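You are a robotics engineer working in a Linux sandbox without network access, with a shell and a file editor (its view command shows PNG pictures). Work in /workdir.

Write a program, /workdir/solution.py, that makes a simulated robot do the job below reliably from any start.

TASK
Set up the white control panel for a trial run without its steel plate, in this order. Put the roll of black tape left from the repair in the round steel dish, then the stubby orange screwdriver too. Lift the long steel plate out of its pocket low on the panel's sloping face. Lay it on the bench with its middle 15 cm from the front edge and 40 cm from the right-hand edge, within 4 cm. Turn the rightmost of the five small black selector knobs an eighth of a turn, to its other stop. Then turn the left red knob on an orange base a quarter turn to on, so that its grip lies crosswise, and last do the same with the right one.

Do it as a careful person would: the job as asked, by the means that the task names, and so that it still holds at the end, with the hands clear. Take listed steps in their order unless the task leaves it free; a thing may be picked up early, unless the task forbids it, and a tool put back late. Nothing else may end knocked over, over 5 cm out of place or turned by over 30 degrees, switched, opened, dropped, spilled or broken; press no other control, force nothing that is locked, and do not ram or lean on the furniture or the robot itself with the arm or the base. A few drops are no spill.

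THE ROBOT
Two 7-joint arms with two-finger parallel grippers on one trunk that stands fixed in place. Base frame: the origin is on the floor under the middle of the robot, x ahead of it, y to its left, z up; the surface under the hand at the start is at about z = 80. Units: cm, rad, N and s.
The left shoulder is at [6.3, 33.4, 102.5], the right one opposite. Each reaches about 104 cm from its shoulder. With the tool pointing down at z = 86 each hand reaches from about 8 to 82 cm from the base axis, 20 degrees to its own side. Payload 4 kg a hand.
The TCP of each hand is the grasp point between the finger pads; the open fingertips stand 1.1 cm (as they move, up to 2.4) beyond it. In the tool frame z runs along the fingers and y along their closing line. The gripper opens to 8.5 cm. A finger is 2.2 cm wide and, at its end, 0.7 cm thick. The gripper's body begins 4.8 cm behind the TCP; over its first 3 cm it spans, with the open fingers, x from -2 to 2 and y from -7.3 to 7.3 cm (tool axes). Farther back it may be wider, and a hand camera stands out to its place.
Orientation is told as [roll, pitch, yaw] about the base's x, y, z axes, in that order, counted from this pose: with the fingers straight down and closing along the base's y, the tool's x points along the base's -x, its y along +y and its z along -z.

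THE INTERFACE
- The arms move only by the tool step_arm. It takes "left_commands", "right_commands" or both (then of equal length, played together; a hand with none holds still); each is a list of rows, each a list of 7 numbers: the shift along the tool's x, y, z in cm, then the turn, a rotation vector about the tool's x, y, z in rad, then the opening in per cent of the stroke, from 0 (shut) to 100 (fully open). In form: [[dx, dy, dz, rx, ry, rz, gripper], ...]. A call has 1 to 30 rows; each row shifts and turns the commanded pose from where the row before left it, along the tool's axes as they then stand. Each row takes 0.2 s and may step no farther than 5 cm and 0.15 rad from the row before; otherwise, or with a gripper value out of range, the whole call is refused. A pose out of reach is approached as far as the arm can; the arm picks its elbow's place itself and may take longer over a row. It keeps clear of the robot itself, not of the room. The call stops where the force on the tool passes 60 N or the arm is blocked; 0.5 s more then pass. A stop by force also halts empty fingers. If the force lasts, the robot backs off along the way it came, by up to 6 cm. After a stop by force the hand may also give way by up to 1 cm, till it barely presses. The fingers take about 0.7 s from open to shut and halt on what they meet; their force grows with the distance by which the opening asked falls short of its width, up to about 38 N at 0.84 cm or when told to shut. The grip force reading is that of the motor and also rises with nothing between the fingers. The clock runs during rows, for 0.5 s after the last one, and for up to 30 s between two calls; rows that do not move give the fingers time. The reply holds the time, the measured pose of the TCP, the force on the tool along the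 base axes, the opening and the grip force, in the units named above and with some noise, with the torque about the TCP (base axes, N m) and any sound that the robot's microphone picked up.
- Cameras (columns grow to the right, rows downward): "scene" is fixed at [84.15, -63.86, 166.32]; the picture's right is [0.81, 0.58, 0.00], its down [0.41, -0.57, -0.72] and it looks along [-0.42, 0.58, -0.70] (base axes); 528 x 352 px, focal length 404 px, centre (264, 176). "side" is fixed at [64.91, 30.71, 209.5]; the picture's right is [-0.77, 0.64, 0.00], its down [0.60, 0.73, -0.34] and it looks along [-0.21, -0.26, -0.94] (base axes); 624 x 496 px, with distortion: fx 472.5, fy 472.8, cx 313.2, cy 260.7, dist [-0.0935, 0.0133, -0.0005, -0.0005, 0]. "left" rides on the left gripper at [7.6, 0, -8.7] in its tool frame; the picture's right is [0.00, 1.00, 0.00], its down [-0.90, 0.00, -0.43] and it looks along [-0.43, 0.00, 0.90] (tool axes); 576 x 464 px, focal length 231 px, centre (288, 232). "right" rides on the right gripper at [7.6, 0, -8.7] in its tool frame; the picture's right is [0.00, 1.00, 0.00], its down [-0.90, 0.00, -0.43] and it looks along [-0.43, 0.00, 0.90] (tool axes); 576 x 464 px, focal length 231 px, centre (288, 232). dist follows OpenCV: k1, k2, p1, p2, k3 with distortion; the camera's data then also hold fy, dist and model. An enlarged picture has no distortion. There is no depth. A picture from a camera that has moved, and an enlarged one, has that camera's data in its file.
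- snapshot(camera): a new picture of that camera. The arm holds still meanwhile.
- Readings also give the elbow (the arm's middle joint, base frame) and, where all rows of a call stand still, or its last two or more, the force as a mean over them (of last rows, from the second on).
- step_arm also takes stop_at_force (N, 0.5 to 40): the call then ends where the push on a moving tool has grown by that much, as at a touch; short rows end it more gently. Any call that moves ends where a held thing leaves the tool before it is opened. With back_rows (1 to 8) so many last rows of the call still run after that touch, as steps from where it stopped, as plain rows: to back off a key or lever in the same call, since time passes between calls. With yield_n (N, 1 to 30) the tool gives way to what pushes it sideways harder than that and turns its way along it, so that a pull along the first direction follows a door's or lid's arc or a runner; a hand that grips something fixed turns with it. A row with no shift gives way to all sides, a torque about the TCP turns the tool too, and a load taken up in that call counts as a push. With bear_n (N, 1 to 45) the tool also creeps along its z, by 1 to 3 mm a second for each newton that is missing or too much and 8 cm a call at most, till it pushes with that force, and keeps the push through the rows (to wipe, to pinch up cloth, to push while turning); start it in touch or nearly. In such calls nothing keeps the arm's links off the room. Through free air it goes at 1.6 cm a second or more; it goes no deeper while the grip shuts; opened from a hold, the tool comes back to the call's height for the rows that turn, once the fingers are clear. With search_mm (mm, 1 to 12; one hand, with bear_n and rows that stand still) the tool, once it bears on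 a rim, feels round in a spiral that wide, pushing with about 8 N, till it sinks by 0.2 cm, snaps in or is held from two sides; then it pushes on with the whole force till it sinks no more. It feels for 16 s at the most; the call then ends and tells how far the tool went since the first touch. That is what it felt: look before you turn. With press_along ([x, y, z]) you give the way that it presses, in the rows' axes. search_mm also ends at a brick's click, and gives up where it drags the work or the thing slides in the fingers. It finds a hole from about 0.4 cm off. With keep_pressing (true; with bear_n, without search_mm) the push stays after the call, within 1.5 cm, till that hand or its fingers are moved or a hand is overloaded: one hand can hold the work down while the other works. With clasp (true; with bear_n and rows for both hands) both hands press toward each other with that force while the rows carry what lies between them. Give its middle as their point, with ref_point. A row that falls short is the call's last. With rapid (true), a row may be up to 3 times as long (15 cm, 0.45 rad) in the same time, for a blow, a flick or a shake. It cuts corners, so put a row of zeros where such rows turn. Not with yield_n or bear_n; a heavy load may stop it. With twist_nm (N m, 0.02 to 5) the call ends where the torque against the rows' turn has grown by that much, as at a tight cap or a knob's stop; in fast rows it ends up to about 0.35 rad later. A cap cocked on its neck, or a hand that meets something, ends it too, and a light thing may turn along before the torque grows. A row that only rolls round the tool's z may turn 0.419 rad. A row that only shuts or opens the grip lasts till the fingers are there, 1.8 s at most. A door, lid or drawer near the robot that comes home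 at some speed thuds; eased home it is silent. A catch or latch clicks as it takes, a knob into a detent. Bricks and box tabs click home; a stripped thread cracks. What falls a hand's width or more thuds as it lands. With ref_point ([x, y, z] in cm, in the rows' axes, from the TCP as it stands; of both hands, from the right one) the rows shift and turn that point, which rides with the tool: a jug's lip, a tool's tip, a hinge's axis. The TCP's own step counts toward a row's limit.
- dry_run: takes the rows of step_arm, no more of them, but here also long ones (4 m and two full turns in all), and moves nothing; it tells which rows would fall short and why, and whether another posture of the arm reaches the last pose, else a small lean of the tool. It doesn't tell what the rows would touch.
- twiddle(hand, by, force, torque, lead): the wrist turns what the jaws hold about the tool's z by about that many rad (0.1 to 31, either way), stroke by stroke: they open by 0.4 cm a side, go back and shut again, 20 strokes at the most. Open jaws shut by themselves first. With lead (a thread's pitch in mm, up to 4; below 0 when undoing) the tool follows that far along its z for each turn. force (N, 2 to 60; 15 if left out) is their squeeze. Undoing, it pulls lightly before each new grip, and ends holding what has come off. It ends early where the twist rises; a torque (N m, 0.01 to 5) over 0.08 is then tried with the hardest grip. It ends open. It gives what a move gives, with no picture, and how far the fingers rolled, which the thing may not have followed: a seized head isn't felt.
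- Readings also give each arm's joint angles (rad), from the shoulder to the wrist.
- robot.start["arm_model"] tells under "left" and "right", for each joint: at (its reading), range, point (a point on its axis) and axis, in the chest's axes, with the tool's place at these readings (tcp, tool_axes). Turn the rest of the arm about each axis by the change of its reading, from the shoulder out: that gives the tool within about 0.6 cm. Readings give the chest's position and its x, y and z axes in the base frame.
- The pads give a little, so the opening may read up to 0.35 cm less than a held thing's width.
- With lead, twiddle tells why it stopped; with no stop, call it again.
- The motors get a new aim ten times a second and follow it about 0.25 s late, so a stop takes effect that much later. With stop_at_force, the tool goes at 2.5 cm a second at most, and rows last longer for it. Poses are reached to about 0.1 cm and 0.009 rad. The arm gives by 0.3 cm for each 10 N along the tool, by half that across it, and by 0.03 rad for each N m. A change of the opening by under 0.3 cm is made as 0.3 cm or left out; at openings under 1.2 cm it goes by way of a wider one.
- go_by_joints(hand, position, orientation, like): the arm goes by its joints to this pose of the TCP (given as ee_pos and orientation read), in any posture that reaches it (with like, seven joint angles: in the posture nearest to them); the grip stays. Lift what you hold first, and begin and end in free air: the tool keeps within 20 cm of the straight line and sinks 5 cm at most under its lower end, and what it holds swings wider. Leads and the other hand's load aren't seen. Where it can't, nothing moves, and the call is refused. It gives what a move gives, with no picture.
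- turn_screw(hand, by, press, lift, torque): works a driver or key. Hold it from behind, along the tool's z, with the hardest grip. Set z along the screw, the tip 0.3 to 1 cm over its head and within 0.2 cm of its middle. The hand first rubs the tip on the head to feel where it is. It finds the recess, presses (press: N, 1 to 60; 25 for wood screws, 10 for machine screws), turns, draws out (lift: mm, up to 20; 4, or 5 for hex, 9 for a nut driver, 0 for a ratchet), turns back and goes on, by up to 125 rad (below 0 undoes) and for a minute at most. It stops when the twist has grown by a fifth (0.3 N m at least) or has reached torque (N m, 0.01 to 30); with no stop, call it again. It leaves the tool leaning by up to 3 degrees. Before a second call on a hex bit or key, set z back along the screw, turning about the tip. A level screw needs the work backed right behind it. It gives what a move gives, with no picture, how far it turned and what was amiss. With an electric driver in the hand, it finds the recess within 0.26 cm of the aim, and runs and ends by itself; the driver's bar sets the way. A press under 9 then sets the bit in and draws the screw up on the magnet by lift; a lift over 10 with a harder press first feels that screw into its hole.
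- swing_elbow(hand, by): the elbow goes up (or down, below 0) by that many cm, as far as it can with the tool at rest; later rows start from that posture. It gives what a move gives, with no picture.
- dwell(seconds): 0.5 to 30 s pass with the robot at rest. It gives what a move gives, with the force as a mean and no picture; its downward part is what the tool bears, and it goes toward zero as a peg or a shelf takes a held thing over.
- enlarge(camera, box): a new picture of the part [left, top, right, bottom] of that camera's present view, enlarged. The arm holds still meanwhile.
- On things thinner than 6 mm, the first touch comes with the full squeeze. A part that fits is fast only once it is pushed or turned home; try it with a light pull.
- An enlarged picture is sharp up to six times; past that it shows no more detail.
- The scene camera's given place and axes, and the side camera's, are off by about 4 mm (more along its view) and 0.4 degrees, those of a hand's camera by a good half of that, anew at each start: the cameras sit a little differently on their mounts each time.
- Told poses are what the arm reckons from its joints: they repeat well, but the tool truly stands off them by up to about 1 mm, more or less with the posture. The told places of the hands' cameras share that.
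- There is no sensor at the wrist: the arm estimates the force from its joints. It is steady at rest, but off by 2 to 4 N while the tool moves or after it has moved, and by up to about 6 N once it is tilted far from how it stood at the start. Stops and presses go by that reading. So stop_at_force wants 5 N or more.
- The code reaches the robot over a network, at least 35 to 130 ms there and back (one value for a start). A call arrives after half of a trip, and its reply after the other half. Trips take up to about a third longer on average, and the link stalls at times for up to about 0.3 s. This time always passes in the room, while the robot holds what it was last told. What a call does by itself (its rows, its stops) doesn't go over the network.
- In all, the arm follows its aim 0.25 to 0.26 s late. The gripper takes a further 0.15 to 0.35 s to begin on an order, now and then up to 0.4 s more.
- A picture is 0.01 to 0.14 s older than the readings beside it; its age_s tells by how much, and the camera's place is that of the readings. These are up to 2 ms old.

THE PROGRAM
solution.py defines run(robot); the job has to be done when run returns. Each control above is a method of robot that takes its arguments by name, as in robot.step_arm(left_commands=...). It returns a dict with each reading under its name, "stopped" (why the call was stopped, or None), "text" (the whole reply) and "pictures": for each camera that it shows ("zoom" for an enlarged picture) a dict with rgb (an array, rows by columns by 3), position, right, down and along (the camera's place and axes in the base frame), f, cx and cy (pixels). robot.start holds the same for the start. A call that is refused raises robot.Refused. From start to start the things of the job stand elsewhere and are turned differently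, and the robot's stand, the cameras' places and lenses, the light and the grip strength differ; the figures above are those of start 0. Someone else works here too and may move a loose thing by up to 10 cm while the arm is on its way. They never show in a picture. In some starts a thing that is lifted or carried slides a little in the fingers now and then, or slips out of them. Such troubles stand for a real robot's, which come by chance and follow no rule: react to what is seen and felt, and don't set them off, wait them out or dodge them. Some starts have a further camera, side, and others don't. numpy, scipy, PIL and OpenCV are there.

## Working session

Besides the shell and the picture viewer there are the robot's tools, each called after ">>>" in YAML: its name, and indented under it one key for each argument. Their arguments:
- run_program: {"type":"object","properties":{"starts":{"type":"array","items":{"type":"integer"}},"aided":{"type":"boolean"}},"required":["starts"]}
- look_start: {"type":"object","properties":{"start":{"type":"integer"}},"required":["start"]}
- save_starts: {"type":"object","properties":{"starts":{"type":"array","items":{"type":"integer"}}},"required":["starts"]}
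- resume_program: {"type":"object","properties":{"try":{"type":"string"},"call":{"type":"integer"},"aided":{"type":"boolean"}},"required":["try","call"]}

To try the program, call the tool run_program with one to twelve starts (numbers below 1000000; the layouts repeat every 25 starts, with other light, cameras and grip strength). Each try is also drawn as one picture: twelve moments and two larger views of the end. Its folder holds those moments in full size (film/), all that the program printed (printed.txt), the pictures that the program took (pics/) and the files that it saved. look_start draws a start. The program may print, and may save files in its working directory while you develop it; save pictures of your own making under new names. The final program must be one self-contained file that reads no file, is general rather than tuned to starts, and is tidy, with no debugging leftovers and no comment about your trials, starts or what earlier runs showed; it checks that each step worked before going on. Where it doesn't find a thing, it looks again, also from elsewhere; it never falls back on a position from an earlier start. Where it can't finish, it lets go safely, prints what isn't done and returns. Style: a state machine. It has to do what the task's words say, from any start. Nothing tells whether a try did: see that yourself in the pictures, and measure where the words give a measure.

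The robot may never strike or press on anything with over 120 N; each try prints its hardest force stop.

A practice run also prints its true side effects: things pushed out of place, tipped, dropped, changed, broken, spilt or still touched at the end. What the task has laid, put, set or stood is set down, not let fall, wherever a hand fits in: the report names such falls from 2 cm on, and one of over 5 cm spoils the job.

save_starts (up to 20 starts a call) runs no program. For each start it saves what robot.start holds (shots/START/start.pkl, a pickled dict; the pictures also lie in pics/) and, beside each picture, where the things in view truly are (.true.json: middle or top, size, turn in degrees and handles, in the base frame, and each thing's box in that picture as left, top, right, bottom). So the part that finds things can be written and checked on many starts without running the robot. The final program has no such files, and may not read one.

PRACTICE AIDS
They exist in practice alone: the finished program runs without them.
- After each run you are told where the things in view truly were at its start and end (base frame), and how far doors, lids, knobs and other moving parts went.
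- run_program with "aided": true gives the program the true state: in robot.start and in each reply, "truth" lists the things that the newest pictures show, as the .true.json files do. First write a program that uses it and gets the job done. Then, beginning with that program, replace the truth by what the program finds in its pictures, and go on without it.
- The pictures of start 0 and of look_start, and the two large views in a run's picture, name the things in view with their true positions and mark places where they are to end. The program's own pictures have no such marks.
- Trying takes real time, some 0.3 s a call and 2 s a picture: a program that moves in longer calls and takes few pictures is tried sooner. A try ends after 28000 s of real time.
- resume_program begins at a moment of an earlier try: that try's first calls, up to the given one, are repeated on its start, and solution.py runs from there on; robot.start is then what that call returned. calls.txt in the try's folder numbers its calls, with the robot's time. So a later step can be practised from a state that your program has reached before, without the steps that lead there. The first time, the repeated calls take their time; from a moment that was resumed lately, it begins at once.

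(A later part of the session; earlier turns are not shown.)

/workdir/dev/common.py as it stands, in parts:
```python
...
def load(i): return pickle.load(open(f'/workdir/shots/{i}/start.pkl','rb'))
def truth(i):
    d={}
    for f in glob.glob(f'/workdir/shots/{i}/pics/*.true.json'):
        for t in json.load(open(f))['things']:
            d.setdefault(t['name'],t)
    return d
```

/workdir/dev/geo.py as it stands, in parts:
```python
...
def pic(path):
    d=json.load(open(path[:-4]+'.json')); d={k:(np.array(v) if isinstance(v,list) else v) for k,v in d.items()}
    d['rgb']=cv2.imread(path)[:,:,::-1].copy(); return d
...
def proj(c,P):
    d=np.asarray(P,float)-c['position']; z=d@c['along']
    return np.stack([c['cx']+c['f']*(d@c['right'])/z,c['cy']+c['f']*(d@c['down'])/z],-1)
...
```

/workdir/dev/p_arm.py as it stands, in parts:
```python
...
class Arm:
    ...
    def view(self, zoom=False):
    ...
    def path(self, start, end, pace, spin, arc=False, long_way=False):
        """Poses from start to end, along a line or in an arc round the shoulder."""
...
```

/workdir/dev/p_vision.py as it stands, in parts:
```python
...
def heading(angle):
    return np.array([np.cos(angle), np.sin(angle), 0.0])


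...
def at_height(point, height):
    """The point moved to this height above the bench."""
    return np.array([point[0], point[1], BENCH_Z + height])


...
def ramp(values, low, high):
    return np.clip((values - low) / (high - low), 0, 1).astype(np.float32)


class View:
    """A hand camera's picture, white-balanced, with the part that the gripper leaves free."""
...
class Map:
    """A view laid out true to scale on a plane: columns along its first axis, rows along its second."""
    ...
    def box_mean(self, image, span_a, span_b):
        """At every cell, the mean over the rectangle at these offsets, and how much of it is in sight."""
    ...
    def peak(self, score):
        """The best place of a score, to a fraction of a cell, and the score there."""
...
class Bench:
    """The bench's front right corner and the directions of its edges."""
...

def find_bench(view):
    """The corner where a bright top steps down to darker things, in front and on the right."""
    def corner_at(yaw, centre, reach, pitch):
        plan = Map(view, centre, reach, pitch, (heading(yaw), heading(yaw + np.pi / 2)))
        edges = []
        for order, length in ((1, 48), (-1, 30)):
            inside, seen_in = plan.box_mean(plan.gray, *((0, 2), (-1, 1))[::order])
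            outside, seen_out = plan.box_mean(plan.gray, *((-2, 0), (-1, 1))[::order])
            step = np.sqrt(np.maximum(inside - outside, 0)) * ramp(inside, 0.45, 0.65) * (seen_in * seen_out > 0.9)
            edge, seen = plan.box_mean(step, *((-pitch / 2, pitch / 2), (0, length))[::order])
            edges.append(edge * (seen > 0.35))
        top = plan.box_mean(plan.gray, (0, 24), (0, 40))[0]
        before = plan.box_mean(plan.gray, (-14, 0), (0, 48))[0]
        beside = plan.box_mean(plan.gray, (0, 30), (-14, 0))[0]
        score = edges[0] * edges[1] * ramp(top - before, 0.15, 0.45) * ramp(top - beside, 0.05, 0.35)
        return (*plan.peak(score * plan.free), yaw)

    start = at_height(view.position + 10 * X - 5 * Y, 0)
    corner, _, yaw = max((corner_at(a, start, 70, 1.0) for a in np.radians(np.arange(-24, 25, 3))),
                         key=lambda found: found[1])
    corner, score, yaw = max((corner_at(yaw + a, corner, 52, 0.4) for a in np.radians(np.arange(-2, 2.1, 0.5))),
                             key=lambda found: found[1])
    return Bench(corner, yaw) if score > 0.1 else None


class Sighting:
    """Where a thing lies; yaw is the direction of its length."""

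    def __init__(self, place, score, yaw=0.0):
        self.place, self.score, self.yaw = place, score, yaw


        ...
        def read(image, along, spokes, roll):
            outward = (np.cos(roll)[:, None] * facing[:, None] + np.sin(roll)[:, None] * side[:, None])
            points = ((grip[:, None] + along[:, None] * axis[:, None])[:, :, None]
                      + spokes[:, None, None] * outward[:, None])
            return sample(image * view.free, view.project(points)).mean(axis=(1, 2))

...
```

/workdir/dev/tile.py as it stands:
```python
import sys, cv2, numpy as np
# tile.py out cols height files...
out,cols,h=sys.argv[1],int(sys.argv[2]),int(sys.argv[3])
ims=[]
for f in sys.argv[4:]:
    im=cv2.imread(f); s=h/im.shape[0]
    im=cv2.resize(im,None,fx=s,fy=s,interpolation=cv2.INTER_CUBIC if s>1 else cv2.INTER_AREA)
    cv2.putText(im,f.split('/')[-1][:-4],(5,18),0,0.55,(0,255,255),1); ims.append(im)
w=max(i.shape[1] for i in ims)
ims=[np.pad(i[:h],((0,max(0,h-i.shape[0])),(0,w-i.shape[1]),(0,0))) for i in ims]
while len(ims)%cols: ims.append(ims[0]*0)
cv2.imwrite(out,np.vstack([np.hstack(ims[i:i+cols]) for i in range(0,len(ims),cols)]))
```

>>> run_program:
  starts: [0]
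  aided: true

```text
start 0: the program crashed; ended at 116 s after 72 calls; force stops 0; side effects: none; picture: runs/008_start0/film.png
truly, at the start (base frame, cm): insulating tape middle [16.2, 22.2, 80.9], turned -2.0 degrees; steel parts dish middle [27.5, -29.3, 82.1], turned 139.0 degrees; stubby screwdriver middle [31.3, 9.3, 81.6], turned 174.0 degrees; steel armature plate middle [63.6, -15.1, 92.0], turned -90.0 degrees; bench front strip top [27.0, 12.0, 80.0], turned -90.0 degrees; fifth selector knob middle [75.0, -23.2, 105.3], turned to 0.0 degrees (shut 0.0, open 45.0); left isolator knob middle [69.0, -14.3, 100.6], turned to 0.0 degrees (shut 0.0, open 90.0); right isolator knob middle [69.1, -22.6, 100.6], turned to 0.0 degrees (shut 0.0, open 90.0); first selector knob middle [75.0, 3.6, 105.3], turned to 0.0 degrees (shut 0.0, open 45.0); mains lead middle [46.9, 11.6, 80.5]; second selector knob middle [75.0, -3.1, 105.3], turned to 0.0 degrees (shut 0.0, open 45.0); third selector knob middle [75.0, -9.8, 105.3], turned to 0.0 degrees (shut 0.0, open 45.0); mains lead connector middle [42.8, 24.4, 81.0], turned 0.0 degrees; first breaker switch middle [80.2, 4.4, 109.5], turned to -0.0 degrees (shut 0.0, open 76.0); second breaker switch middle [80.2, 2.6, 109.5], turned to -0.0 degrees (shut 0.0, open 76.0); third breaker switch middle [80.2, 0.8, 109.5], turned to -0.0 degrees (shut 0.0, open 76.0)
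truly, at the end (base frame, cm): insulating tape middle [16.2, 22.2, 80.9], turned -2.0 degrees; steel parts dish middle [27.5, -29.3, 82.1], turned 139.0 degrees; stubby screwdriver middle [31.3, 9.3, 81.6], turned 174.0 degrees; steel armature plate middle [63.6, -15.1, 92.0], turned -90.0 degrees; bench front strip top [27.0, 12.0, 80.0], turned -90.0 degrees; fifth selector knob middle [75.0, -23.2, 105.3], turned to 0.0 degrees (shut 0.0, open 45.0); left isolator knob middle [69.0, -14.3, 100.6], turned to 0.0 degrees (shut 0.0, open 90.0); right isolator knob middle [69.1, -22.6, 100.6], turned to 0.0 degrees (shut 0.0, open 90.0); console plug middle [60.0, -44.4, 69.3], turned 0.0 degrees; supply changeover knob middle [71.0, -32.1, 90.5], turned to -45.0 degrees (shut -45.0, open 45.0); console cord middle [75.3, -44.2, 66.4]; first selector knob middle [75.0, 3.6, 105.3], turned to 0.0 degrees (shut 0.0, open 45.0); mains lead middle [46.9, 11.6, 80.5]; second selector knob middle [75.0, -3.1, 105.3], turned to 0.0 degrees (shut 0.0, open 45.0); third selector knob middle [75.0, -9.8, 105.3], turned to 0.0 degrees (shut 0.0, open 45.0); mains lead connector middle [42.8, 24.4, 81.0], turned 0.0 degrees
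truly, parts that move: fifth selector knob turns from 0 (shut) to 45 (open) degrees: 0 at the start, 0 to 0 on the way, 0 at the end; left isolator knob turns from 0 (shut) to 90 (open) degrees: 0 at the start, 0 to 0 on the way, 0 at the end; right isolator knob turns from 0 (shut) to 90 (open) degrees: 0 at the start, 0 to 0 on the way, 0 at the end; first selector knob turns from 0 (shut) to 45 (open) degrees: 0 at the start, 0 to 0 on the way, 0 at the end; second selector knob turns from 0 (shut) to 45 (open) degrees: 0 at the start, 0 to 0 on the way, 0 at the end; third selector knob turns from 0 (shut) to 45 (open) degrees: 0 at the start, 0 to 0 on the way, 0 at the end; first breaker switch turns from 0 (shut) to 76 (open) degrees: -0 at the start, -0 to -0 on the way, -0 at the end; second breaker switch turns from 0 (shut) to 76 (open) degrees: -0 at the start, -0 to -0 on the way, -0 at the end
3.4 3.44 0.3 False [ 41.93 -45.79  81.92] out 0.09 [0.1, -3.6, -2.0]
3.4 3.53 0.8 False [ 41.93 -45.9   81.56] out 0.2 [0.4, -3.8, -0.3]
3.4 3.47 1.4 False [ 41.99 -46.14  80.93] out 0.44 [-0.4, -6.0, -1.4]
3.4 3.4 2.0 True [ 41.92 -47.    80.31] out 1.3 [-0.4, -2.6, -0.8]
3.4 3.4 2.6 True [ 42.03 -47.    79.65] out 1.3 [-0.3, -2.0, -0.8]
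3.4 3.4 3.2 True [ 42.04 -47.03  79.09] out 1.33 [0.1, -1.9, 0.2]
3.4 3.4 3.6 True [ 41.98 -47.11  78.76] out 1.41 [-0.4, -2.2, -0.8]
3.4 3.4 4.0 True [ 42.04 -47.35  78.39] out 1.65 [-0.5, -0.3, 1.3]
3.4 3.4 4.5 True [ 41.92 -48.65  77.7 ] out 2.95 [0.4, -1.5, 0.3]
3.4 3.4 5.2 True [ 42.02 -48.94  77.07] out 3.24 [-0.9, -1.1, -0.5]
6.2 6.25 0.3 False [ 41.98 -47.22  81.44] out 0.12 [-0.6, -4.3, -2.8]
6.2 6.28 0.8 False [ 42.01 -47.27  81.08] out 0.17 [0.7, -4.0, 1.2]
6.2 6.19 1.4 True [ 41.89 -48.25  80.42] out 1.15 [-1.6, -2.0, -1.4]
6.2 6.19 2.0 True [ 42.13 -48.38  79.89] out 1.28 [-1.0, -3.3, -1.1]
6.2 6.19 2.6 True [ 41.96 -48.4   79.2 ] out 1.3 [0.8, -1.2, -1.1]
6.2 6.19 3.2 True [ 42.   -48.46  78.63] out 1.36 [-0.6, -2.5, 0.2]
6.2 6.19 3.6 True [ 42.05 -48.49  78.21] out 1.39 [-0.2, -2.1, -0.4]
6.2 6.25 4.0 True [ 42.   -48.69  77.91] out 1.59 [-2.1, -1.2, 0.0]
6.2 6.19 4.5 True [ 42.02 -49.72  77.38] out 2.62 [1.1, -0.8, 0.4]
6.2 6.19 5.2 True [ 41.98 -50.25  76.61] out 3.15 [-0.8, -1.7, -0.3]
Traceback (most recent call last):
  File "solution.py", line 1186, in run
    arm.move(arm.upright(np.array([42., -53, 86]), np.pi / 2))
    ~~~~~~~~^^^^^^^^^^^^^^^^^^^^^^^^^^^^^^^^^^^^^^^^^^^^^^^^^^
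  File "solution.py", line 659, in move
    raise Setback(f"the {self.side} arm fell short of its pose")
<run_path>.Setback: the right arm fell short of its pose
```

```bash
cd /workdir && cat dev/geo.py dev/common.py; ls runs/007_start0/pics | grep right.png | tr '\n' ' '
```

```text
import json, cv2, numpy as np
def pic(path):
    d=json.load(open(path[:-4]+'.json')); d={k:(np.array(v) if isinstance(v,list) else v) for k,v in d.items()}
    d['rgb']=cv2.imread(path)[:,:,::-1].copy(); return d
def ray(c,u,v):
    d=c['along']+c['right']*(u-c['cx'])/c['f']+c['down']*(v-c['cy'])/c['f']; return d/np.linalg.norm(d)
def proj(c,P):
    d=np.asarray(P,float)-c['position']; z=d@c['along']
    return np.stack([c['cx']+c['f']*(d@c['right'])/z,c['cy']+c['f']*(d@c['down'])/z],-1)
def tri(obs):
    A=np.zeros((3,3));b=np.zeros(3)
    for c,u,v in obs:
        d=ray(c,u,v);M=np.eye(3)-np.outer(d,d);A+=M;b+=M@c['position']
    return np.linalg.solve(A,b)
a=np.radians(44)
U=np.array([np.cos(a),0,np.sin(a)]);N=np.array([-np.sin(a),0,np.cos(a)]);Y=np.array([0,1.,0])
def pan(P): return np.array([P@U,P@Y,P@N])
def rect(c,n,u0,u1,y0,y1,s):
    us=np.arange(u1,u0,-1/s); ys=np.arange(y1,y0,-1/s)
    P=us[:,None,None]*U+ys[None,:,None]*Y+n*N
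    m=proj(c,P).astype(np.float32)-0.5
    return cv2.remap(c['rgb'],m[...,0],m[...,1],cv2.INTER_CUBIC)
def grid(c,O,A,B,ra,rb,s,label=''):
    a=np.arange(ra[0],ra[1],1/s); b=np.arange(rb[0],rb[1],1/s)
    P=np.array(O,float)+a[None,:,None]*np.array(A,float)+b[:,None,None]*np.array(B,float)
    m=proj(c,P).astype(np.float32)-0.5
    im=cv2.remap(c['rgb'],m[...,0],m[...,1],cv2.INTER_CUBIC)[:,:,::-1].copy()
    for j in range(rb[0],rb[1]+1):
        r=int((j-rb[0])*s); cv2.putText(im,str(j),(2,r+4),0,0.35,(0,255,255),1)
        for i in range(ra[0],ra[1]+1): cv2.circle(im,(int((i-ra[0])*s),r),1,(0,255,0),-1)
    for i in range(ra[0],ra[1]+1): cv2.putText(im,str(i),(int((i-ra[0])*s)-6,10),0,0.35,(0,255,255),1)
    cv2.putText(im,label,(30,30),0,0.6,(255,255,0),2)
    return im
import pickle, json, glob, os, numpy as np
def load(i): return pickle.load(open(f'/workdir/shots/{i}/start.pkl','rb'))
def truth(i):
    d={}
    for f in glob.glob(f'/workdir/shots/{i}/pics/*.true.json'):
        for t in json.load(open(f))['things']:
            d.setdefault(t['name'],t)
    return d
000_right.png 001_right.png 009_right.png 013_right.png 022_right.png 033_right.png 102_right.png 105_right.png 108_right.png 112_right.png 115_right.png 137_right.png 
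```

```bash
cd /workdir/dev && cat > t_dish.py <<'E'
from geo import *
P='/workdir/runs/006_start0/pics/'
ims=[]
for n in ('022','033','095','110','114'):
    c=pic(P+n+'_right.png')
    ctr={'022':(27.5,-29.3),'033':(27.5,-29.3)}.get(n,(26.1,-43.0))
    im=cv2.resize(c['rgb'][:,:,::-1],None,fx=3,fy=3,interpolation=cv2.INTER_CUBIC)
    a=np.linspace(0,2*np.pi,40)
    for r,h,col in ((7.35,4.2,(0,255,0)),(6.6,0.15,(0,0,255)),(6.2,1.4,(255,0,0))):
        pts=np.stack([ctr[0]+r*np.cos(a),ctr[1]+r*np.sin(a),80+h+0*a],1)
        for u,v in proj(c,pts)*3: cv2.circle(im,(int(u),int(v)),2,col,-1)
    u,v=proj(c,[*ctr,82])*3; s=int(9*231*3/np.linalg.norm(c['position']-[*ctr,84]))
    im=np.pad(im,((s,s),(s,s),(0,0)))[int(v):int(v)+2*s,int(u):int(u)+2*s]
    ims.append(cv2.resize(im,(700,700)))
cv2.imwrite('/tmp/m.png',np.vstack([np.hstack(ims[:2]),np.hstack(ims[3:5])]))
E
python3 t_dish.py
```

```text
(no output)
```

View /tmp/m.png

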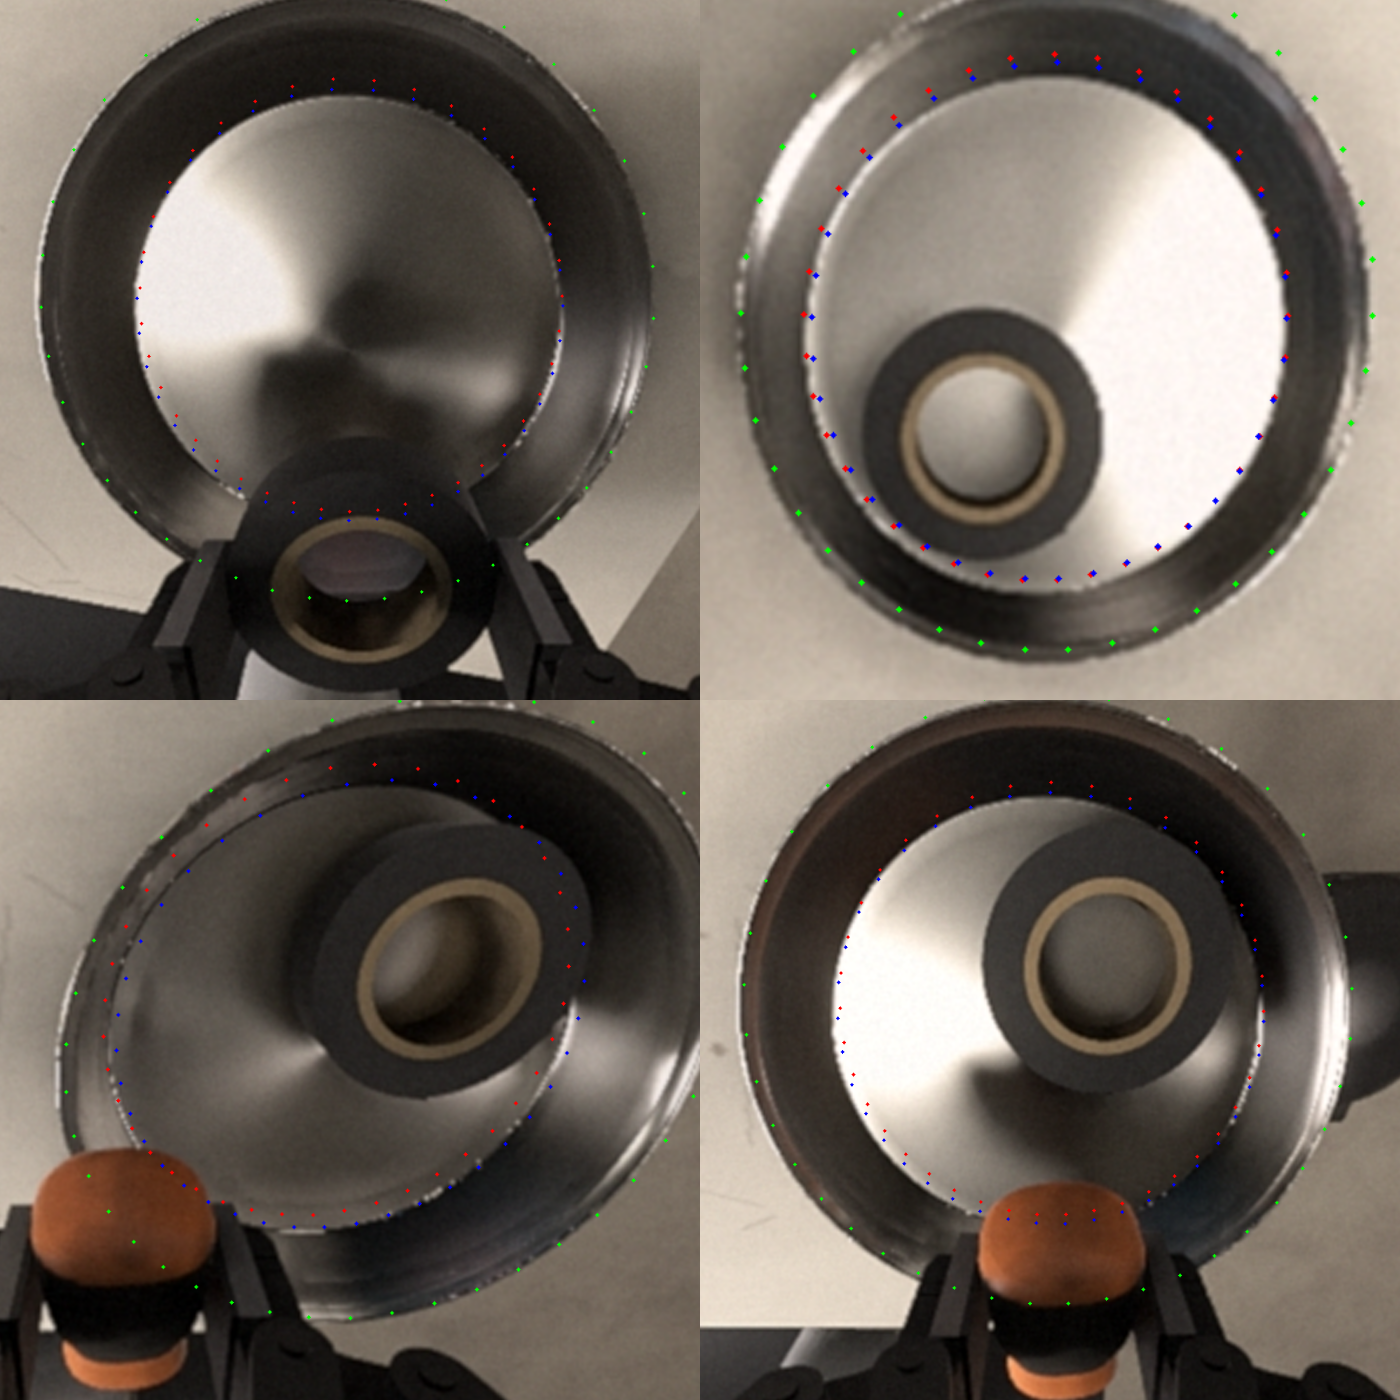

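```bash
cd /workdir/dev && cat > t_room.py <<'E'
import numpy as np, itertools
from scipy.optimize import differential_evolution
PROF=np.array([[-3.0, 1.25], [-2.4, 1.38], [-1.7, 1.32], [-0.5, 1.62],[1.2, 1.72], [1.9, 1.55], [2.35, 0.9], [2.5, 0.0]])
def pts(extra,g=0.0,shaft=True):
    P=[(a,s*r,1.68) for a,r in PROF for s in(-1,1)]
    if shaft: P+=[(a,s*.3,1.68) for a in np.linspace(-7.3,-3.2,9) for s in (-1,1)]
    gap=3.3+extra
    for half,out,h in [(1.1,0,.6),(1.1,.7,.6),(0,.7,.6),(0,1.35,1.0),(0.8,1.35,1.0),(0.8,1.35,2.8)]:
        P+=[(g+sx*half,sy*(gap/2+out),h) for sx in(-1,1) for sy in (-1,1)]
    return np.array(P)
def room(P,x,y,d):
    Q=P+[x,y,0]
    w=np.interp(Q[:,2],(0,2.8),(6.2,7.05))-np.hypot(Q[:,0],Q[:,1])
    t=np.hypot(Q[:,0]-d[0],Q[:,1]-d[1])-3.1
    t=np.where(Q[:,2]>2,9,t)
    return min(w.min(),t.min())
for g in (0,0.6,-0.6):
  for d in (2.0,2.5,2.8,3.0):
    P=pts(0.6,g)
    r=differential_evolution(lambda v:-room(P,v[0],v[1],(d*np.cos(v[2]),d*np.sin(v[2]))),[(-5,5),(-5,5),(0,np.pi)],seed=1,tol=1e-3)
    P2=pts(0.6,g,False)
    r2=differential_evolution(lambda v:-room(P2,v[0],v[1],(d*np.cos(v[2]),d*np.sin(v[2]))),[(-5,5),(-5,5),(0,np.pi)],seed=1,tol=1e-3)
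    print(g,d,round(-r.fun,2),r.x.round(2),'| over',round(-r2.fun,2),r2.x.round(2))
E
python3 t_room.py
```

```text
0 2.0 -0.15 [ 2.62 -2.41  2.12] | over -0.02 [-2.89 -2.    0.5 ]
0 2.5 0.09 [ 2.52 -2.19  2.12] | over 0.42 [3.79 0.04 3.12]
0 2.8 0.23 [ 2.47 -2.06  2.12] | over 0.56 [3.65 0.01 3.14]
0 3.0 0.32 [ 2.43 -1.97  2.12] | over 0.48 [-2.45 -1.77  0.52]
0.6 2.0 -0.2 [ 1.95 -2.5   2.1 ] | over -0.0 [-3.6  0.   0. ]
0.6 2.5 0.04 [ 1.87 -2.28  2.1 ] | over 0.24 [-3.34 -0.    0.01]
0.6 2.8 0.18 [ 1.81 -2.14  2.1 ] | over 0.39 [-3.19  0.    0.01]
0.6 3.0 0.28 [ 1.79 -2.05  2.1 ] | over 0.49 [-3.09  0.    0.01]
-0.6 2.0 -0.06 [ 3.82 -1.89  2.34] | over -0.0 [-3.6  0.   0. ]
-0.6 2.5 0.18 [ 3.62 -1.74  2.31] | over 0.24 [-3.34  0.    0.  ]
-0.6 2.8 0.33 [ 3.5  -1.64  2.3 ] | over 0.39 [-3.19 -0.    0.02]
-0.6 3.0 0.43 [ 3.42 -1.58  2.29] | over 0.49 [-3.09 -0.    0.  ]
```

```bash
cd /workdir/dev && cat > /tmp/rel.py <<'E'
import sys; sys.path.insert(0,'/workdir/dev')
from common import *
for i in range(25):
    t=truth(i); s=load(i)
    st=t['bench front strip']; p=st.get('top') or st.get('middle')
    c=np.array([p[0]-13,p[1]-56])
    out=[]
    for n in ('insulating tape','steel parts dish','stubby screwdriver'):
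        m=np.array(t[n]['middle'][:2]); out.append(f"{n.split()[-1]} {np.round(m-c,0)} R{np.hypot(*(m-[6.3,-33.4])):.0f} L{np.hypot(*(m-[6.3,33.4])):.0f}")
    print(i,c,' | '.join(out),np.round(s['right_ee_pos']),np.round(s['left_ee_pos']),np.round(s['right_orientation'],1))
E
python3 /tmp/rel.py; cat t_vis.py
```

```text
import time,sys
from common import *
exec(open('p_head.py').read()+open('p_vision.py').read())
ids=[int(a) for a in sys.argv[1:]] or range(25)
for i in ids:
    s=load(i);t=truth(i)
    top=t['bench front strip']['top']
    t0=time.time()
    v=View(s['pictures']['right'],8.5); b=find_bench(v); t1=time.time()
    out=f'{i:2d} bench {np.round(b.corner[:2]-[top[0]-13,top[1]-56],1)} {np.degrees(b.yaw):4.1f} {t1-t0:.1f}s' if b else f'{i} NO BENCH'
    print(out,end='')
    for cam in ('right','left'):
        v=View(s['pictures'][cam],8.5); print(' |',cam[0],end='')
        for n,f in (('insulating tape',find_tape),('steel parts dish',find_dish),('stubby screwdriver',find_driver)):
            r=f(v,b,b.point(20,42),45)
            c=np.array(t[n]['centre'])
            if n[2]=='u': c=np.array(t[n]['handles'][0])
            if r is None: print(f' {n.split()[-1][:4]} None',end=''); continue
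            e=(r.place-c)[:2]
            print(f' {n.split()[-1][:4]} {e[0]:.1f},{e[1]:.1f} s{r.score:.2f}',end='')
            if n[2]=='u': print(f' y{np.degrees(wrap(r.yaw-np.radians(t[n]["yaw"]+180))):.0f}',end='')
    print(f' {time.time()-t1:.1f}s')Traceback (most recent call last):
  File "/tmp/rel.py", line 9, in <module>
    m=np.array(t[n]['middle'][:2]); out.append(f"{n.split()[-1]} {np.round(m-c,0)} R{np.hypot(*(m-[6.3,-33.4])):.0f} L{np.hypot(*(m-[6.3,33.4])):.0f}")
               ~~~~^^^^^^^^^^
KeyError: 'middle'
```

```bash
cd /workdir/dev && sed -i "s/t\[n\]\['middle'\]/t[n]['centre']/" /tmp/rel.py && python3 /tmp/rel.py; python3 t_vis.py
```

```text
0 [ 14. -44.] tape [ 2. 66.] R56 L15 | dish [14. 15.] R22 L66 | screwdriver [17. 53.] R49 L35 [ 30. -23. 126.] [ 37.   5. 120.] [0. 0. 0.]
1 [ 19. -39.] tape [11. 60.] R60 L27 | dish [15. 14.] R29 L65 | screwdriver [16. 46.] R50 L39 [ 32. -20. 124.] [ 36.  11. 120.] [0. 0. 0.]
2 [ 14. -39.] tape [17. 62.] R62 L27 | dish [15. 16.] R25 L61 | screwdriver [22. 50.] R53 L37 [ 33. -18. 120.] [ 36.  12. 123.] [-0.  0. -0.]
3 [ 14. -39.] tape [ 4. 49.] R44 L26 | dish [ 8. 19.] R21 L56 | screwdriver [22. 41.] R46 L43 [ 32. -19. 122.] [ 37.   7. 120.] [-0.  0.  0.]
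4 [ 24. -44.] tape [ 5. 42.] R39 L42 | dish [ 8. 18.] R27 L65 | screwdriver [21. 37.] R47 L56 [ 34. -31. 120.] [ 37.   8. 123.] [0. 0. 0.]
5 [ 14. -39.] tape [22. 63.] R65 L32 | dish [ 8. 17.] R20 L58 | screwdriver [ 9. 46.] R44 L31 [ 31. -22. 125.] [ 36.  11. 120.] [ 0.  0. -0.]
6 [ 19. -49.] tape [15. 61.] R53 L35 | dish [12. 21.] R25 L66 | screwdriver [18. 44.] R42 L49 [ 30. -22. 125.] [ 38.   0. 123.] [ 0. -0. -0.]
7 [ 19. -29.] tape [ 5. 50.] R57 L22 | dish [12. 10.] R29 L58 | screwdriver [21. 44.] R59 L38 [ 35. -13. 120.] [ 34.  15. 124.] [ 0. -0.  0.]
8 [ 19. -39.] tape [ 8. 57.] R56 L25 | dish [18. 12.] R32 L68 | screwdriver [19. 43.] R49 L43 [ 32. -19. 123.] [ 37.   5. 122.] [-0.  0.  0.]
9 [ 24. -34.] tape [10. 64.] R69 L27 | dish [12. 13.] R32 L62 | screwdriver [20. 50.] R62 L42 [ 34. -17. 120.] [ 36.  11. 120.] [0. 0. 0.]
10 [ 14. -39.] tape [ 6. 46.] R42 L30 | dish [12.  8.] R20 L68 | screwdriver [21. 35.] R41 L47 [ 31. -21. 125.] [ 37.   7. 120.] [ 0. -0.  0.]
11 [ 19. -29.] tape [12. 56.] R66 L26 | dish [10. 20.] R34 L48 | screwdriver [19. 34.] R50 L43 [ 35. -13. 122.] [ 35.  14. 120.] [0. 0. 0.]
12 [ 24. -34.] tape [ 6. 59.] R63 L25 | dish [ 9. 19.] R33 L55 | screwdriver [18. 39.] R53 L45 [ 34. -15. 122.] [ 36.  10. 123.] [0. 0. 0.]
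13 [ 19. -29.] tape [21. 61.] R73 L33 | dish [7. 8.] R24 L58 | screwdriver [13. 51.] R61 L28 [ 35. -14. 120.] [ 33.  18. 120.] [ 0.  0. -0.]
14 [ 14. -44.] tape [19. 51.] R49 L37 | dish [14. 18.] R23 L63 | screwdriver [22. 34.] R38 L52 [ 34. -31. 120.] [ 37.   6. 120.] [ 0. -0. -0.]
15 [ 24. -44.] tape [ 4. 62.] R56 L27 | dish [11. 18.] R30 L66 | screwdriver [16. 44.] R47 L48 [ 30. -22. 126.] [ 37.   8. 123.] [0. 0. 0.]
16 [ 19. -44.] tape [ 9. 61.] R55 L28 | dish [ 7. 16.] R20 L65 | screwdriver [18. 51.] R51 L41 [ 32. -20. 124.] [ 46.   4. 120.] [0. 0. 0.]
17 [ 14. -44.] tape [ 7. 52.] R44 L29 | dish [12.  9.] R20 L71 | screwdriver [19. 47.] R45 L40 [ 32. -33. 120.] [ 37.   5. 123.] [ 0.  0. -0.]
18 [ 19. -49.] tape [11. 68.] R58 L28 | dish [17. 16.] R29 L73 | screwdriver [18. 49.] R45 L45 [ 32. -33. 120.] [ 38.   3. 124.] [ 0.  0. -0.]
19 [ 19. -29.] tape [12. 44.] R54 L31 | dish [11.  8.] R26 L60 | screwdriver [20. 31.] R48 L45 [ 35. -14. 120.] [ 36.  10. 123.] [0. 0. 0.]
20 [ 14. -39.] tape [ 3. 47.] R43 L28 | dish [15. 12.] R24 L65 | screwdriver [22. 38.] R44 L45 [ 34. -31. 120.] [ 37.   9. 120.] [ 0. -0.  0.]
21 [ 24. -34.] tape [ 3. 53.] R57 L25 | dish [18. 12.] R38 L66 | screwdriver [22. 42.] R58 L47 [ 32. -19. 123.] [ 35.  14. 120.] [0. 0. 0.]
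22 [ 14. -39.] tape [ 9. 49.] R47 L29 | dish [11. 16.] R21 L60 | screwdriver [17. 38.] R40 L43 [ 32. -21. 120.] [ 37.   8. 120.] [0. 0. 0.]
23 [ 14. -34.] tape [11. 68.] R70 L19 | dish [13. 14.] R25 L58 | screwdriver [18. 54.] R59 L29 [ 35. -13. 120.] [ 35.  14. 120.] [ 0. -0. -0.]
24 [ 29. -39.] tape [ 9. 70.] R71 L32 | dish [ 6. 18.] R31 L61 | screwdriver [19. 50.] R61 L47 [ 32. -20. 120.] [ 36.   9. 124.] [ 0.  0. -0.]
 0 bench [ 0.8 -0.2]  0.5 0.5s | r tape 0.4,-0.8 s0.14 dish 0.5,-0.2 s0.82 scre 0.2,-0.8 s0.52 y3 | l tape 0.4,-0.3 s0.28 dish 0.3,-0.2 s0.67 scre -0.2,-0.2 s0.60 y1 4.9s
 1 bench [0.3 0.1]  1.0 0.3s | r tape -0.3,0.2 s0.32 dish 0.1,0.1 s0.83 scre -0.7,0.2 s0.51 y4 | l tape 0.0,-0.2 s0.33 dish 0.1,-0.2 s0.76 scre -0.2,-0.3 s0.64 y0 4.7s
 2 bench [-0.  0.] -0.5 0.3s | r tape 0.0,-0.7 s0.22 dish 0.0,-0.3 s0.84 scre -0.4,-0.5 s0.50 y3 | l tape -0.1,-0.0 s0.30 dish -0.1,-0.3 s0.67 scre -0.6,0.2 s0.59 y2 4.6s
 3 bench [0.4 0.3]  0.0 0.3s | r tape 0.2,0.0 s0.28 dish 0.5,-0.1 s0.75 scre 0.2,0.1 s0.51 y-0 | l tape -0.2,0.2 s0.27 dish -0.3,0.0 s0.68 scre -0.2,0.7 s0.66 y2 4.7s
 4 bench [0.1 0.3] -0.5 0.3s | r tape 0.3,-0.4 s0.28 dish 0.3,-0.3 s0.84 scre -0.3,-0.8 s0.63 y1 | l tape -0.1,-0.2 s0.38 dish 0.2,-0.3 s0.68 scre -0.3,-0.1 s0.49 y-4 4.4s
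 5 bench [0.2 0.3]  0.0 0.3s | r tape 0.0,0.2 s0.33 dish 0.2,-0.1 s0.78 scre -0.0,-0.6 s0.61 y-1 | l tape 0.2,0.1 s0.33 dish 0.3,0.1 s0.71 scre 0.2,-0.2 s0.58 y-3 4.8s
 6 bench [0.2 0.5]  0.0 0.3s | r tape 0.1,0.1 s0.35 dish 0.2,0.1 s0.86 scre -0.0,0.2 s0.52 y-1 | l tape -0.2,0.0 s0.36 dish -0.3,0.0 s0.72 scre -0.2,0.6 s0.61 y-0 4.7s
 7 bench [0.5 0.2]  0.5 0.3s | r tape 0.1,0.2 s0.21 dish 0.3,0.2 s0.84 scre 0.3,0.0 s0.72 y-5 | l tape 0.3,-0.1 s0.25 dish 0.3,0.2 s0.70 scre 0.1,-0.1 s0.62 y-1 4.6s
 8 bench [ 0.7 -0. ]  0.5 0.3s | r tape 0.1,-1.1 s0.22 dish 0.3,-0.2 s0.80 scre -0.3,-1.0 s0.60 y2 | l tape 0.2,0.1 s0.27 dish 0.6,-0.3 s0.74 scre 0.0,-0.2 s0.54 y-0 4.8s
 9 bench [0.4 0.4]  0.0 0.3s | r tape 0.2,-0.5 s0.22 dish 0.2,-0.1 s0.85 scre -0.4,-0.9 s0.65 y-0 | l tape 0.4,-0.5 s0.31 dish 0.2,0.2 s0.83 scre -0.2,-0.5 s0.58 y0 4.5s
10 bench [0.5 0.1]  0.5 0.3s | r tape 0.1,-0.1 s0.31 dish 0.2,0.0 s0.80 scre -0.3,-0.3 s0.62 y3 | l tape -0.0,0.3 s0.30 dish -0.3,0.7 s0.63 scre -0.4,0.2 s0.63 y-2 4.5s
11 bench [0.7 0.4]  0.0 0.3s | r tape 0.3,-0.2 s0.26 dish 0.7,-0.1 s0.85 scre -0.2,-0.0 s0.62 y5 | l tape -0.3,-0.3 s0.31 dish -0.1,-0.1 s0.74 scre -0.5,-0.2 s0.57 y-1 4.7s
12 bench [0.4 0.3]  0.5 0.3s | r tape 0.1,0.1 s0.19 dish 0.2,0.1 s0.84 scre 0.2,-0.1 s0.58 y-2 | l tape 0.1,-0.1 s0.26 dish 0.2,0.1 s0.75 scre -0.1,0.1 s0.50 y-1 4.6s
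13 bench [-0.1  0.1]  0.0 0.3s | r tape -0.3,-0.0 s0.33 dish 0.1,0.0 s0.79 scre -0.2,-0.5 s0.63 y0 | l tape -0.1,-0.2 s0.34 dish -0.5,-0.9 s0.57 scre -0.1,-0.4 s0.54 y-1 5.0s
14 bench [0.9 0.3]  0.0 0.3s | r tape 0.6,-0.3 s0.23 dish 0.7,0.0 s0.82 scre 0.4,-0.6 s0.56 y0 | l tape 0.1,-0.1 s0.29 dish 0.3,-0.2 s0.66 scre 0.0,-0.1 s0.56 y-3 4.8s
15 bench [ 0.2 -0.1]  0.5 0.3s | r tape -0.2,-0.2 s0.30 dish -0.0,-0.1 s0.85 scre 0.0,-0.6 s0.66 y-6 | l tape 0.2,0.2 s0.25 dish -0.1,0.3 s0.77 scre 0.0,0.3 s0.59 y-2 4.5s
16 bench [ 0.4 -0. ]  0.0 0.3s | r tape 0.2,-0.7 s0.34 dish 0.5,-0.3 s0.76 scre 0.2,-0.7 s0.50 y-1 | l tape 0.2,-0.5 s0.27 dish 0.3,-0.4 s0.77 scre 0.4,-0.2 s0.58 y-1 4.7s
17 bench [ 0.7 -0.1]  0.0 0.3s | r tape 0.5,-0.7 s0.25 dish 0.4,-0.4 s0.85 scre 0.1,-0.7 s0.55 y4 | l tape 0.2,-0.1 s0.25 dish 0.2,0.4 s0.66 scre -0.1,-0.0 s0.54 y0 4.8s
18 bench [-0.1  0.3]  0.0 0.3s | r tape 0.2,-0.1 s0.15 dish 0.0,-0.1 s0.84 scre -0.3,-0.9 s0.62 y-0 | l tape 0.2,-0.1 s0.33 dish 0.0,-0.0 s0.73 scre 0.0,-0.3 s0.49 y-3 4.9s
19 bench [0.6 0.2]  1.0 0.3s | r tape 0.1,0.2 s0.23 dish 0.3,0.2 s0.75 scre 0.2,-0.1 s0.66 y-2 | l tape -0.1,0.1 s0.27 dish 0.0,0.2 s0.66 scre -0.1,-0.0 s0.57 y-2 5.0s
20 bench [ 0.7 -0.1]  0.5 0.3s | r tape 0.2,-0.5 s0.22 dish 0.3,-0.3 s0.83 scre -0.4,-1.1 s0.67 y2 | l tape 0.1,-0.3 s0.26 dish 0.3,-0.2 s0.69 scre -0.4,-0.5 s0.54 y-3 4.8s
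21 bench [-0.1  0.2] -0.5 0.3s | r tape 0.1,-0.3 s0.24 dish 0.1,-0.3 s0.81 scre 0.1,-0.6 s0.50 y-1 | l tape -0.1,-0.0 s0.35 dish 0.1,0.0 s0.77 scre 0.2,0.3 s0.54 y2 4.8s
22 bench [0.2 0.7]  0.0 0.3s | r tape 0.0,0.2 s0.22 dish 0.3,0.2 s0.79 scre -0.4,-0.0 s0.53 y2 | l tape -0.0,-0.0 s0.31 dish -0.0,0.0 s0.71 scre -0.7,0.2 s0.52 y-4 4.8s
23 bench [-0.   0.6]  0.0 0.3s | r tape -0.5,0.4 s0.26 dish 0.0,0.5 s0.84 scre -0.7,0.1 s0.71 y5 | l tape 0.1,0.2 s0.31 dish 0.2,-0.3 s0.67 scre -0.3,-0.1 s0.62 y2 5.0s
24 bench [-0.9 26.5] -1.5 0.3s | r tape -0.1,-0.2 s0.31 dish 26.1,10.5 s0.40 scre -0.5,0.1 s0.68 y171 | l tape -0.3,0.3 s0.33 dish 26.2,73.1 s0.54 scre -0.6,0.6 s0.52 y2 4.8s
```

```bash
cd /workdir && python3 dev/tile.py /tmp/m.png 3 464 shots/24/pics/000_right.png shots/24/pics/000_left.png shots/4/pics/000_right.png
```

```text
(no output)
```

View /tmp/m.png

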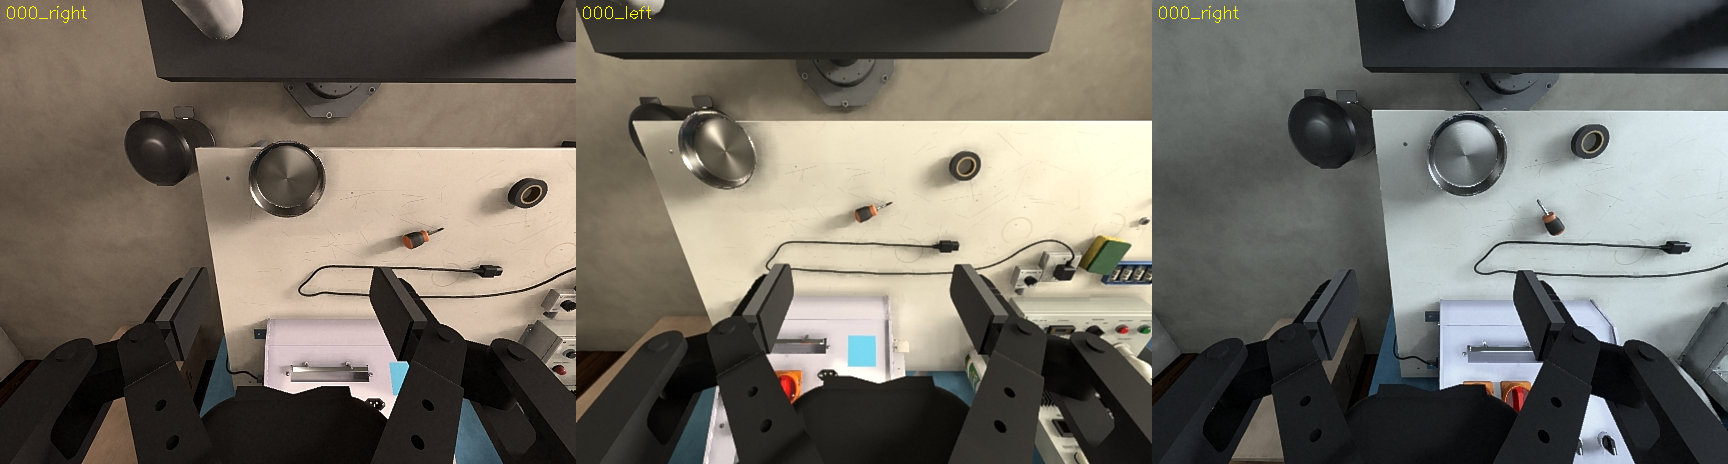

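```bash
cd /workdir/dev && python3 - <<'E'
s=open('p_vision.py').read()
old=s[s.index('def find_bench(view):'):s.index('class Sighting:')]
new='''def find_bench(view):
    """The corner where a bright top steps down to darker things, all along its front and its right side."""
    def corner_at(yaw, centre, reach, pitch):
        plan = Map(view, centre, reach, pitch, (heading(yaw), heading(yaw + np.pi / 2)))
        score = plan.free
        for order, length in ((1, 48), (-1, 30)):
            inside, seen_in = plan.box_mean(plan.gray, *((0, 2), (-1, 1))[::order])
            outside, seen_out = plan.box_mean(plan.gray, *((-2, 0), (-1, 1))[::order])
            drop = np.maximum(1 - outside / (inside + 0.01), 0)
            step = drop / (drop + 0.2) * ramp(inside, 0.45, 0.65) * (seen_in * seen_out > 0.9)
            edge, seen = plan.box_mean(step, *((-pitch / 2, pitch / 2), (0, length))[::order])
            score = score * edge * (seen > 0.35)
        bright = ramp(plan.gray, 0.6, 0.85)
        top = plan.box_mean(bright, (0, 24), (0, 40))[0]
        before = plan.box_mean(bright, (-14, 0), (0, 48))[0]
        beside = plan.box_mean(bright, (0, 30), (-20, 0))[0]
        return (*plan.peak(score * ramp(top - before, 0.15, 0.5) * ramp(top - beside, 0.1, 0.5)), yaw)

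    start = at_height(view.position + 10 * X - 5 * Y, 0)
    corner, _, yaw = max((corner_at(a, start, 70, 1.0) for a in np.radians(np.arange(-24, 25, 3))),
                         key=lambda found: found[1])
    corner, score, yaw = max((corner_at(yaw + a, corner, 52, 0.4) for a in np.radians(np.arange(-2, 2.1, 0.5))),
                             key=lambda found: found[1])
    print(round(score,2),end=' ')
    return Bench(corner, yaw) if score > 0.15 else None


'''
open('p_vision.py','w').write(s.replace(old,new))
E
cat > t_bench.py <<'E'
from common import *
exec(open('p_head.py').read()+open('p_vision.py').read())
for i in sorted(int(d) for d in os.listdir('/workdir/shots')):
    s=load(i);top=truth(i)['bench front strip']['top']
    print(i,end=' ')
    for cam in ('right','left'):
        b=find_bench(View(s['pictures'][cam],8.5))
        print(f'{np.round(b.corner[:2]-[top[0]-13,top[1]-56],1)} {np.degrees(b.yaw):4.1f}' if b else 'None',end=' | ')
    print()
E
python3 t_bench.py
```

```text
0 0.54 [ 0.4 -0.2]  0.0 | 0.18 [ 0.7 12.6]  0.0 | 
1 0.55 [0.1 0.1]  1.0 | 0.38 [0.5 0.4]  0.0 | 
2 0.57 [-0.1 -0.1] -0.5 | 0.4 [0.5 0.2]  0.5 | 
3 0.45 [0.4 0.3]  0.0 | 0.15 None | 
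4 0.41 [ 0.4 -0.1]  0.5 | 0.39 [0.1 0.1]  0.0 | 
5 0.51 [0.1 0.3]  0.0 | 0.23 [18.9  0. ]  3.0 | 
6 0.58 [-0.1  0.4]  0.0 | 0.48 [-0.3  0.7] -0.5 | 
7 0.56 [0.4 0.1]  0.5 | 0.39 [0.4 0.2]  0.0 | 
8 0.56 [ 0.5 -0.1]  0.5 | 0.52 [ 0.7 -0.2]  0.5 | 
9 0.49 [0.3 0.4]  0.0 | 0.48 [0.5 0.6]  0.0 | 
10 0.36 [ 0.3 -0. ]  0.0 | 0.16 [-0.1  1.7] -0.5 | 
11 0.58 [0.7 0.4]  0.0 | 0.54 [0.  0.3]  0.0 | 
12 0.49 [0.2 0.2]  0.5 | 0.48 [0.  0.6] -0.5 | 
13 0.37 [ 0.2 -0.2]  1.0 | 0.24 [-0.4 15. ]  0.0 | 
14 0.56 [0.7 0.2]  0.0 | 0.08 None | 
15 0.5 [ 0.1 -0.2]  0.5 | 0.47 [0.1 0.9]  0.0 | 
16 0.47 [0. 0.] -0.5 | 0.16 [45.2 92.5] 26.0 | 
17 0.53 [ 0.7 -0.2]  0.5 | 0.27 [0.4 7.5]  0.0 | 
18 0.5 [-0.3  0.2]  0.0 | 0.34 [0.  0.5]  0.0 | 
19 0.31 [0.  0.3] -0.5 | 0.17 [-0.  15.9] -1.0 | 
20 0.51 [ 0.6 -0.2]  0.5 | 0.24 [0.2 1.1] -1.5 | 
21 0.34 [-0.1  0.2] -0.5 | 0.34 [0.4 0.6]  0.5 | 
22 0.29 [0.7 0.6]  0.5 | 0.23 [0.2 0.7]  0.0 | 
23 0.59 [0.2 0.3]  0.5 | 0.44 [0.8 0.3]  0.5 | 
24 0.33 [-0.2  0.4]  0.0 | 0.33 [-0.2  1.5]  0.0 | 
```

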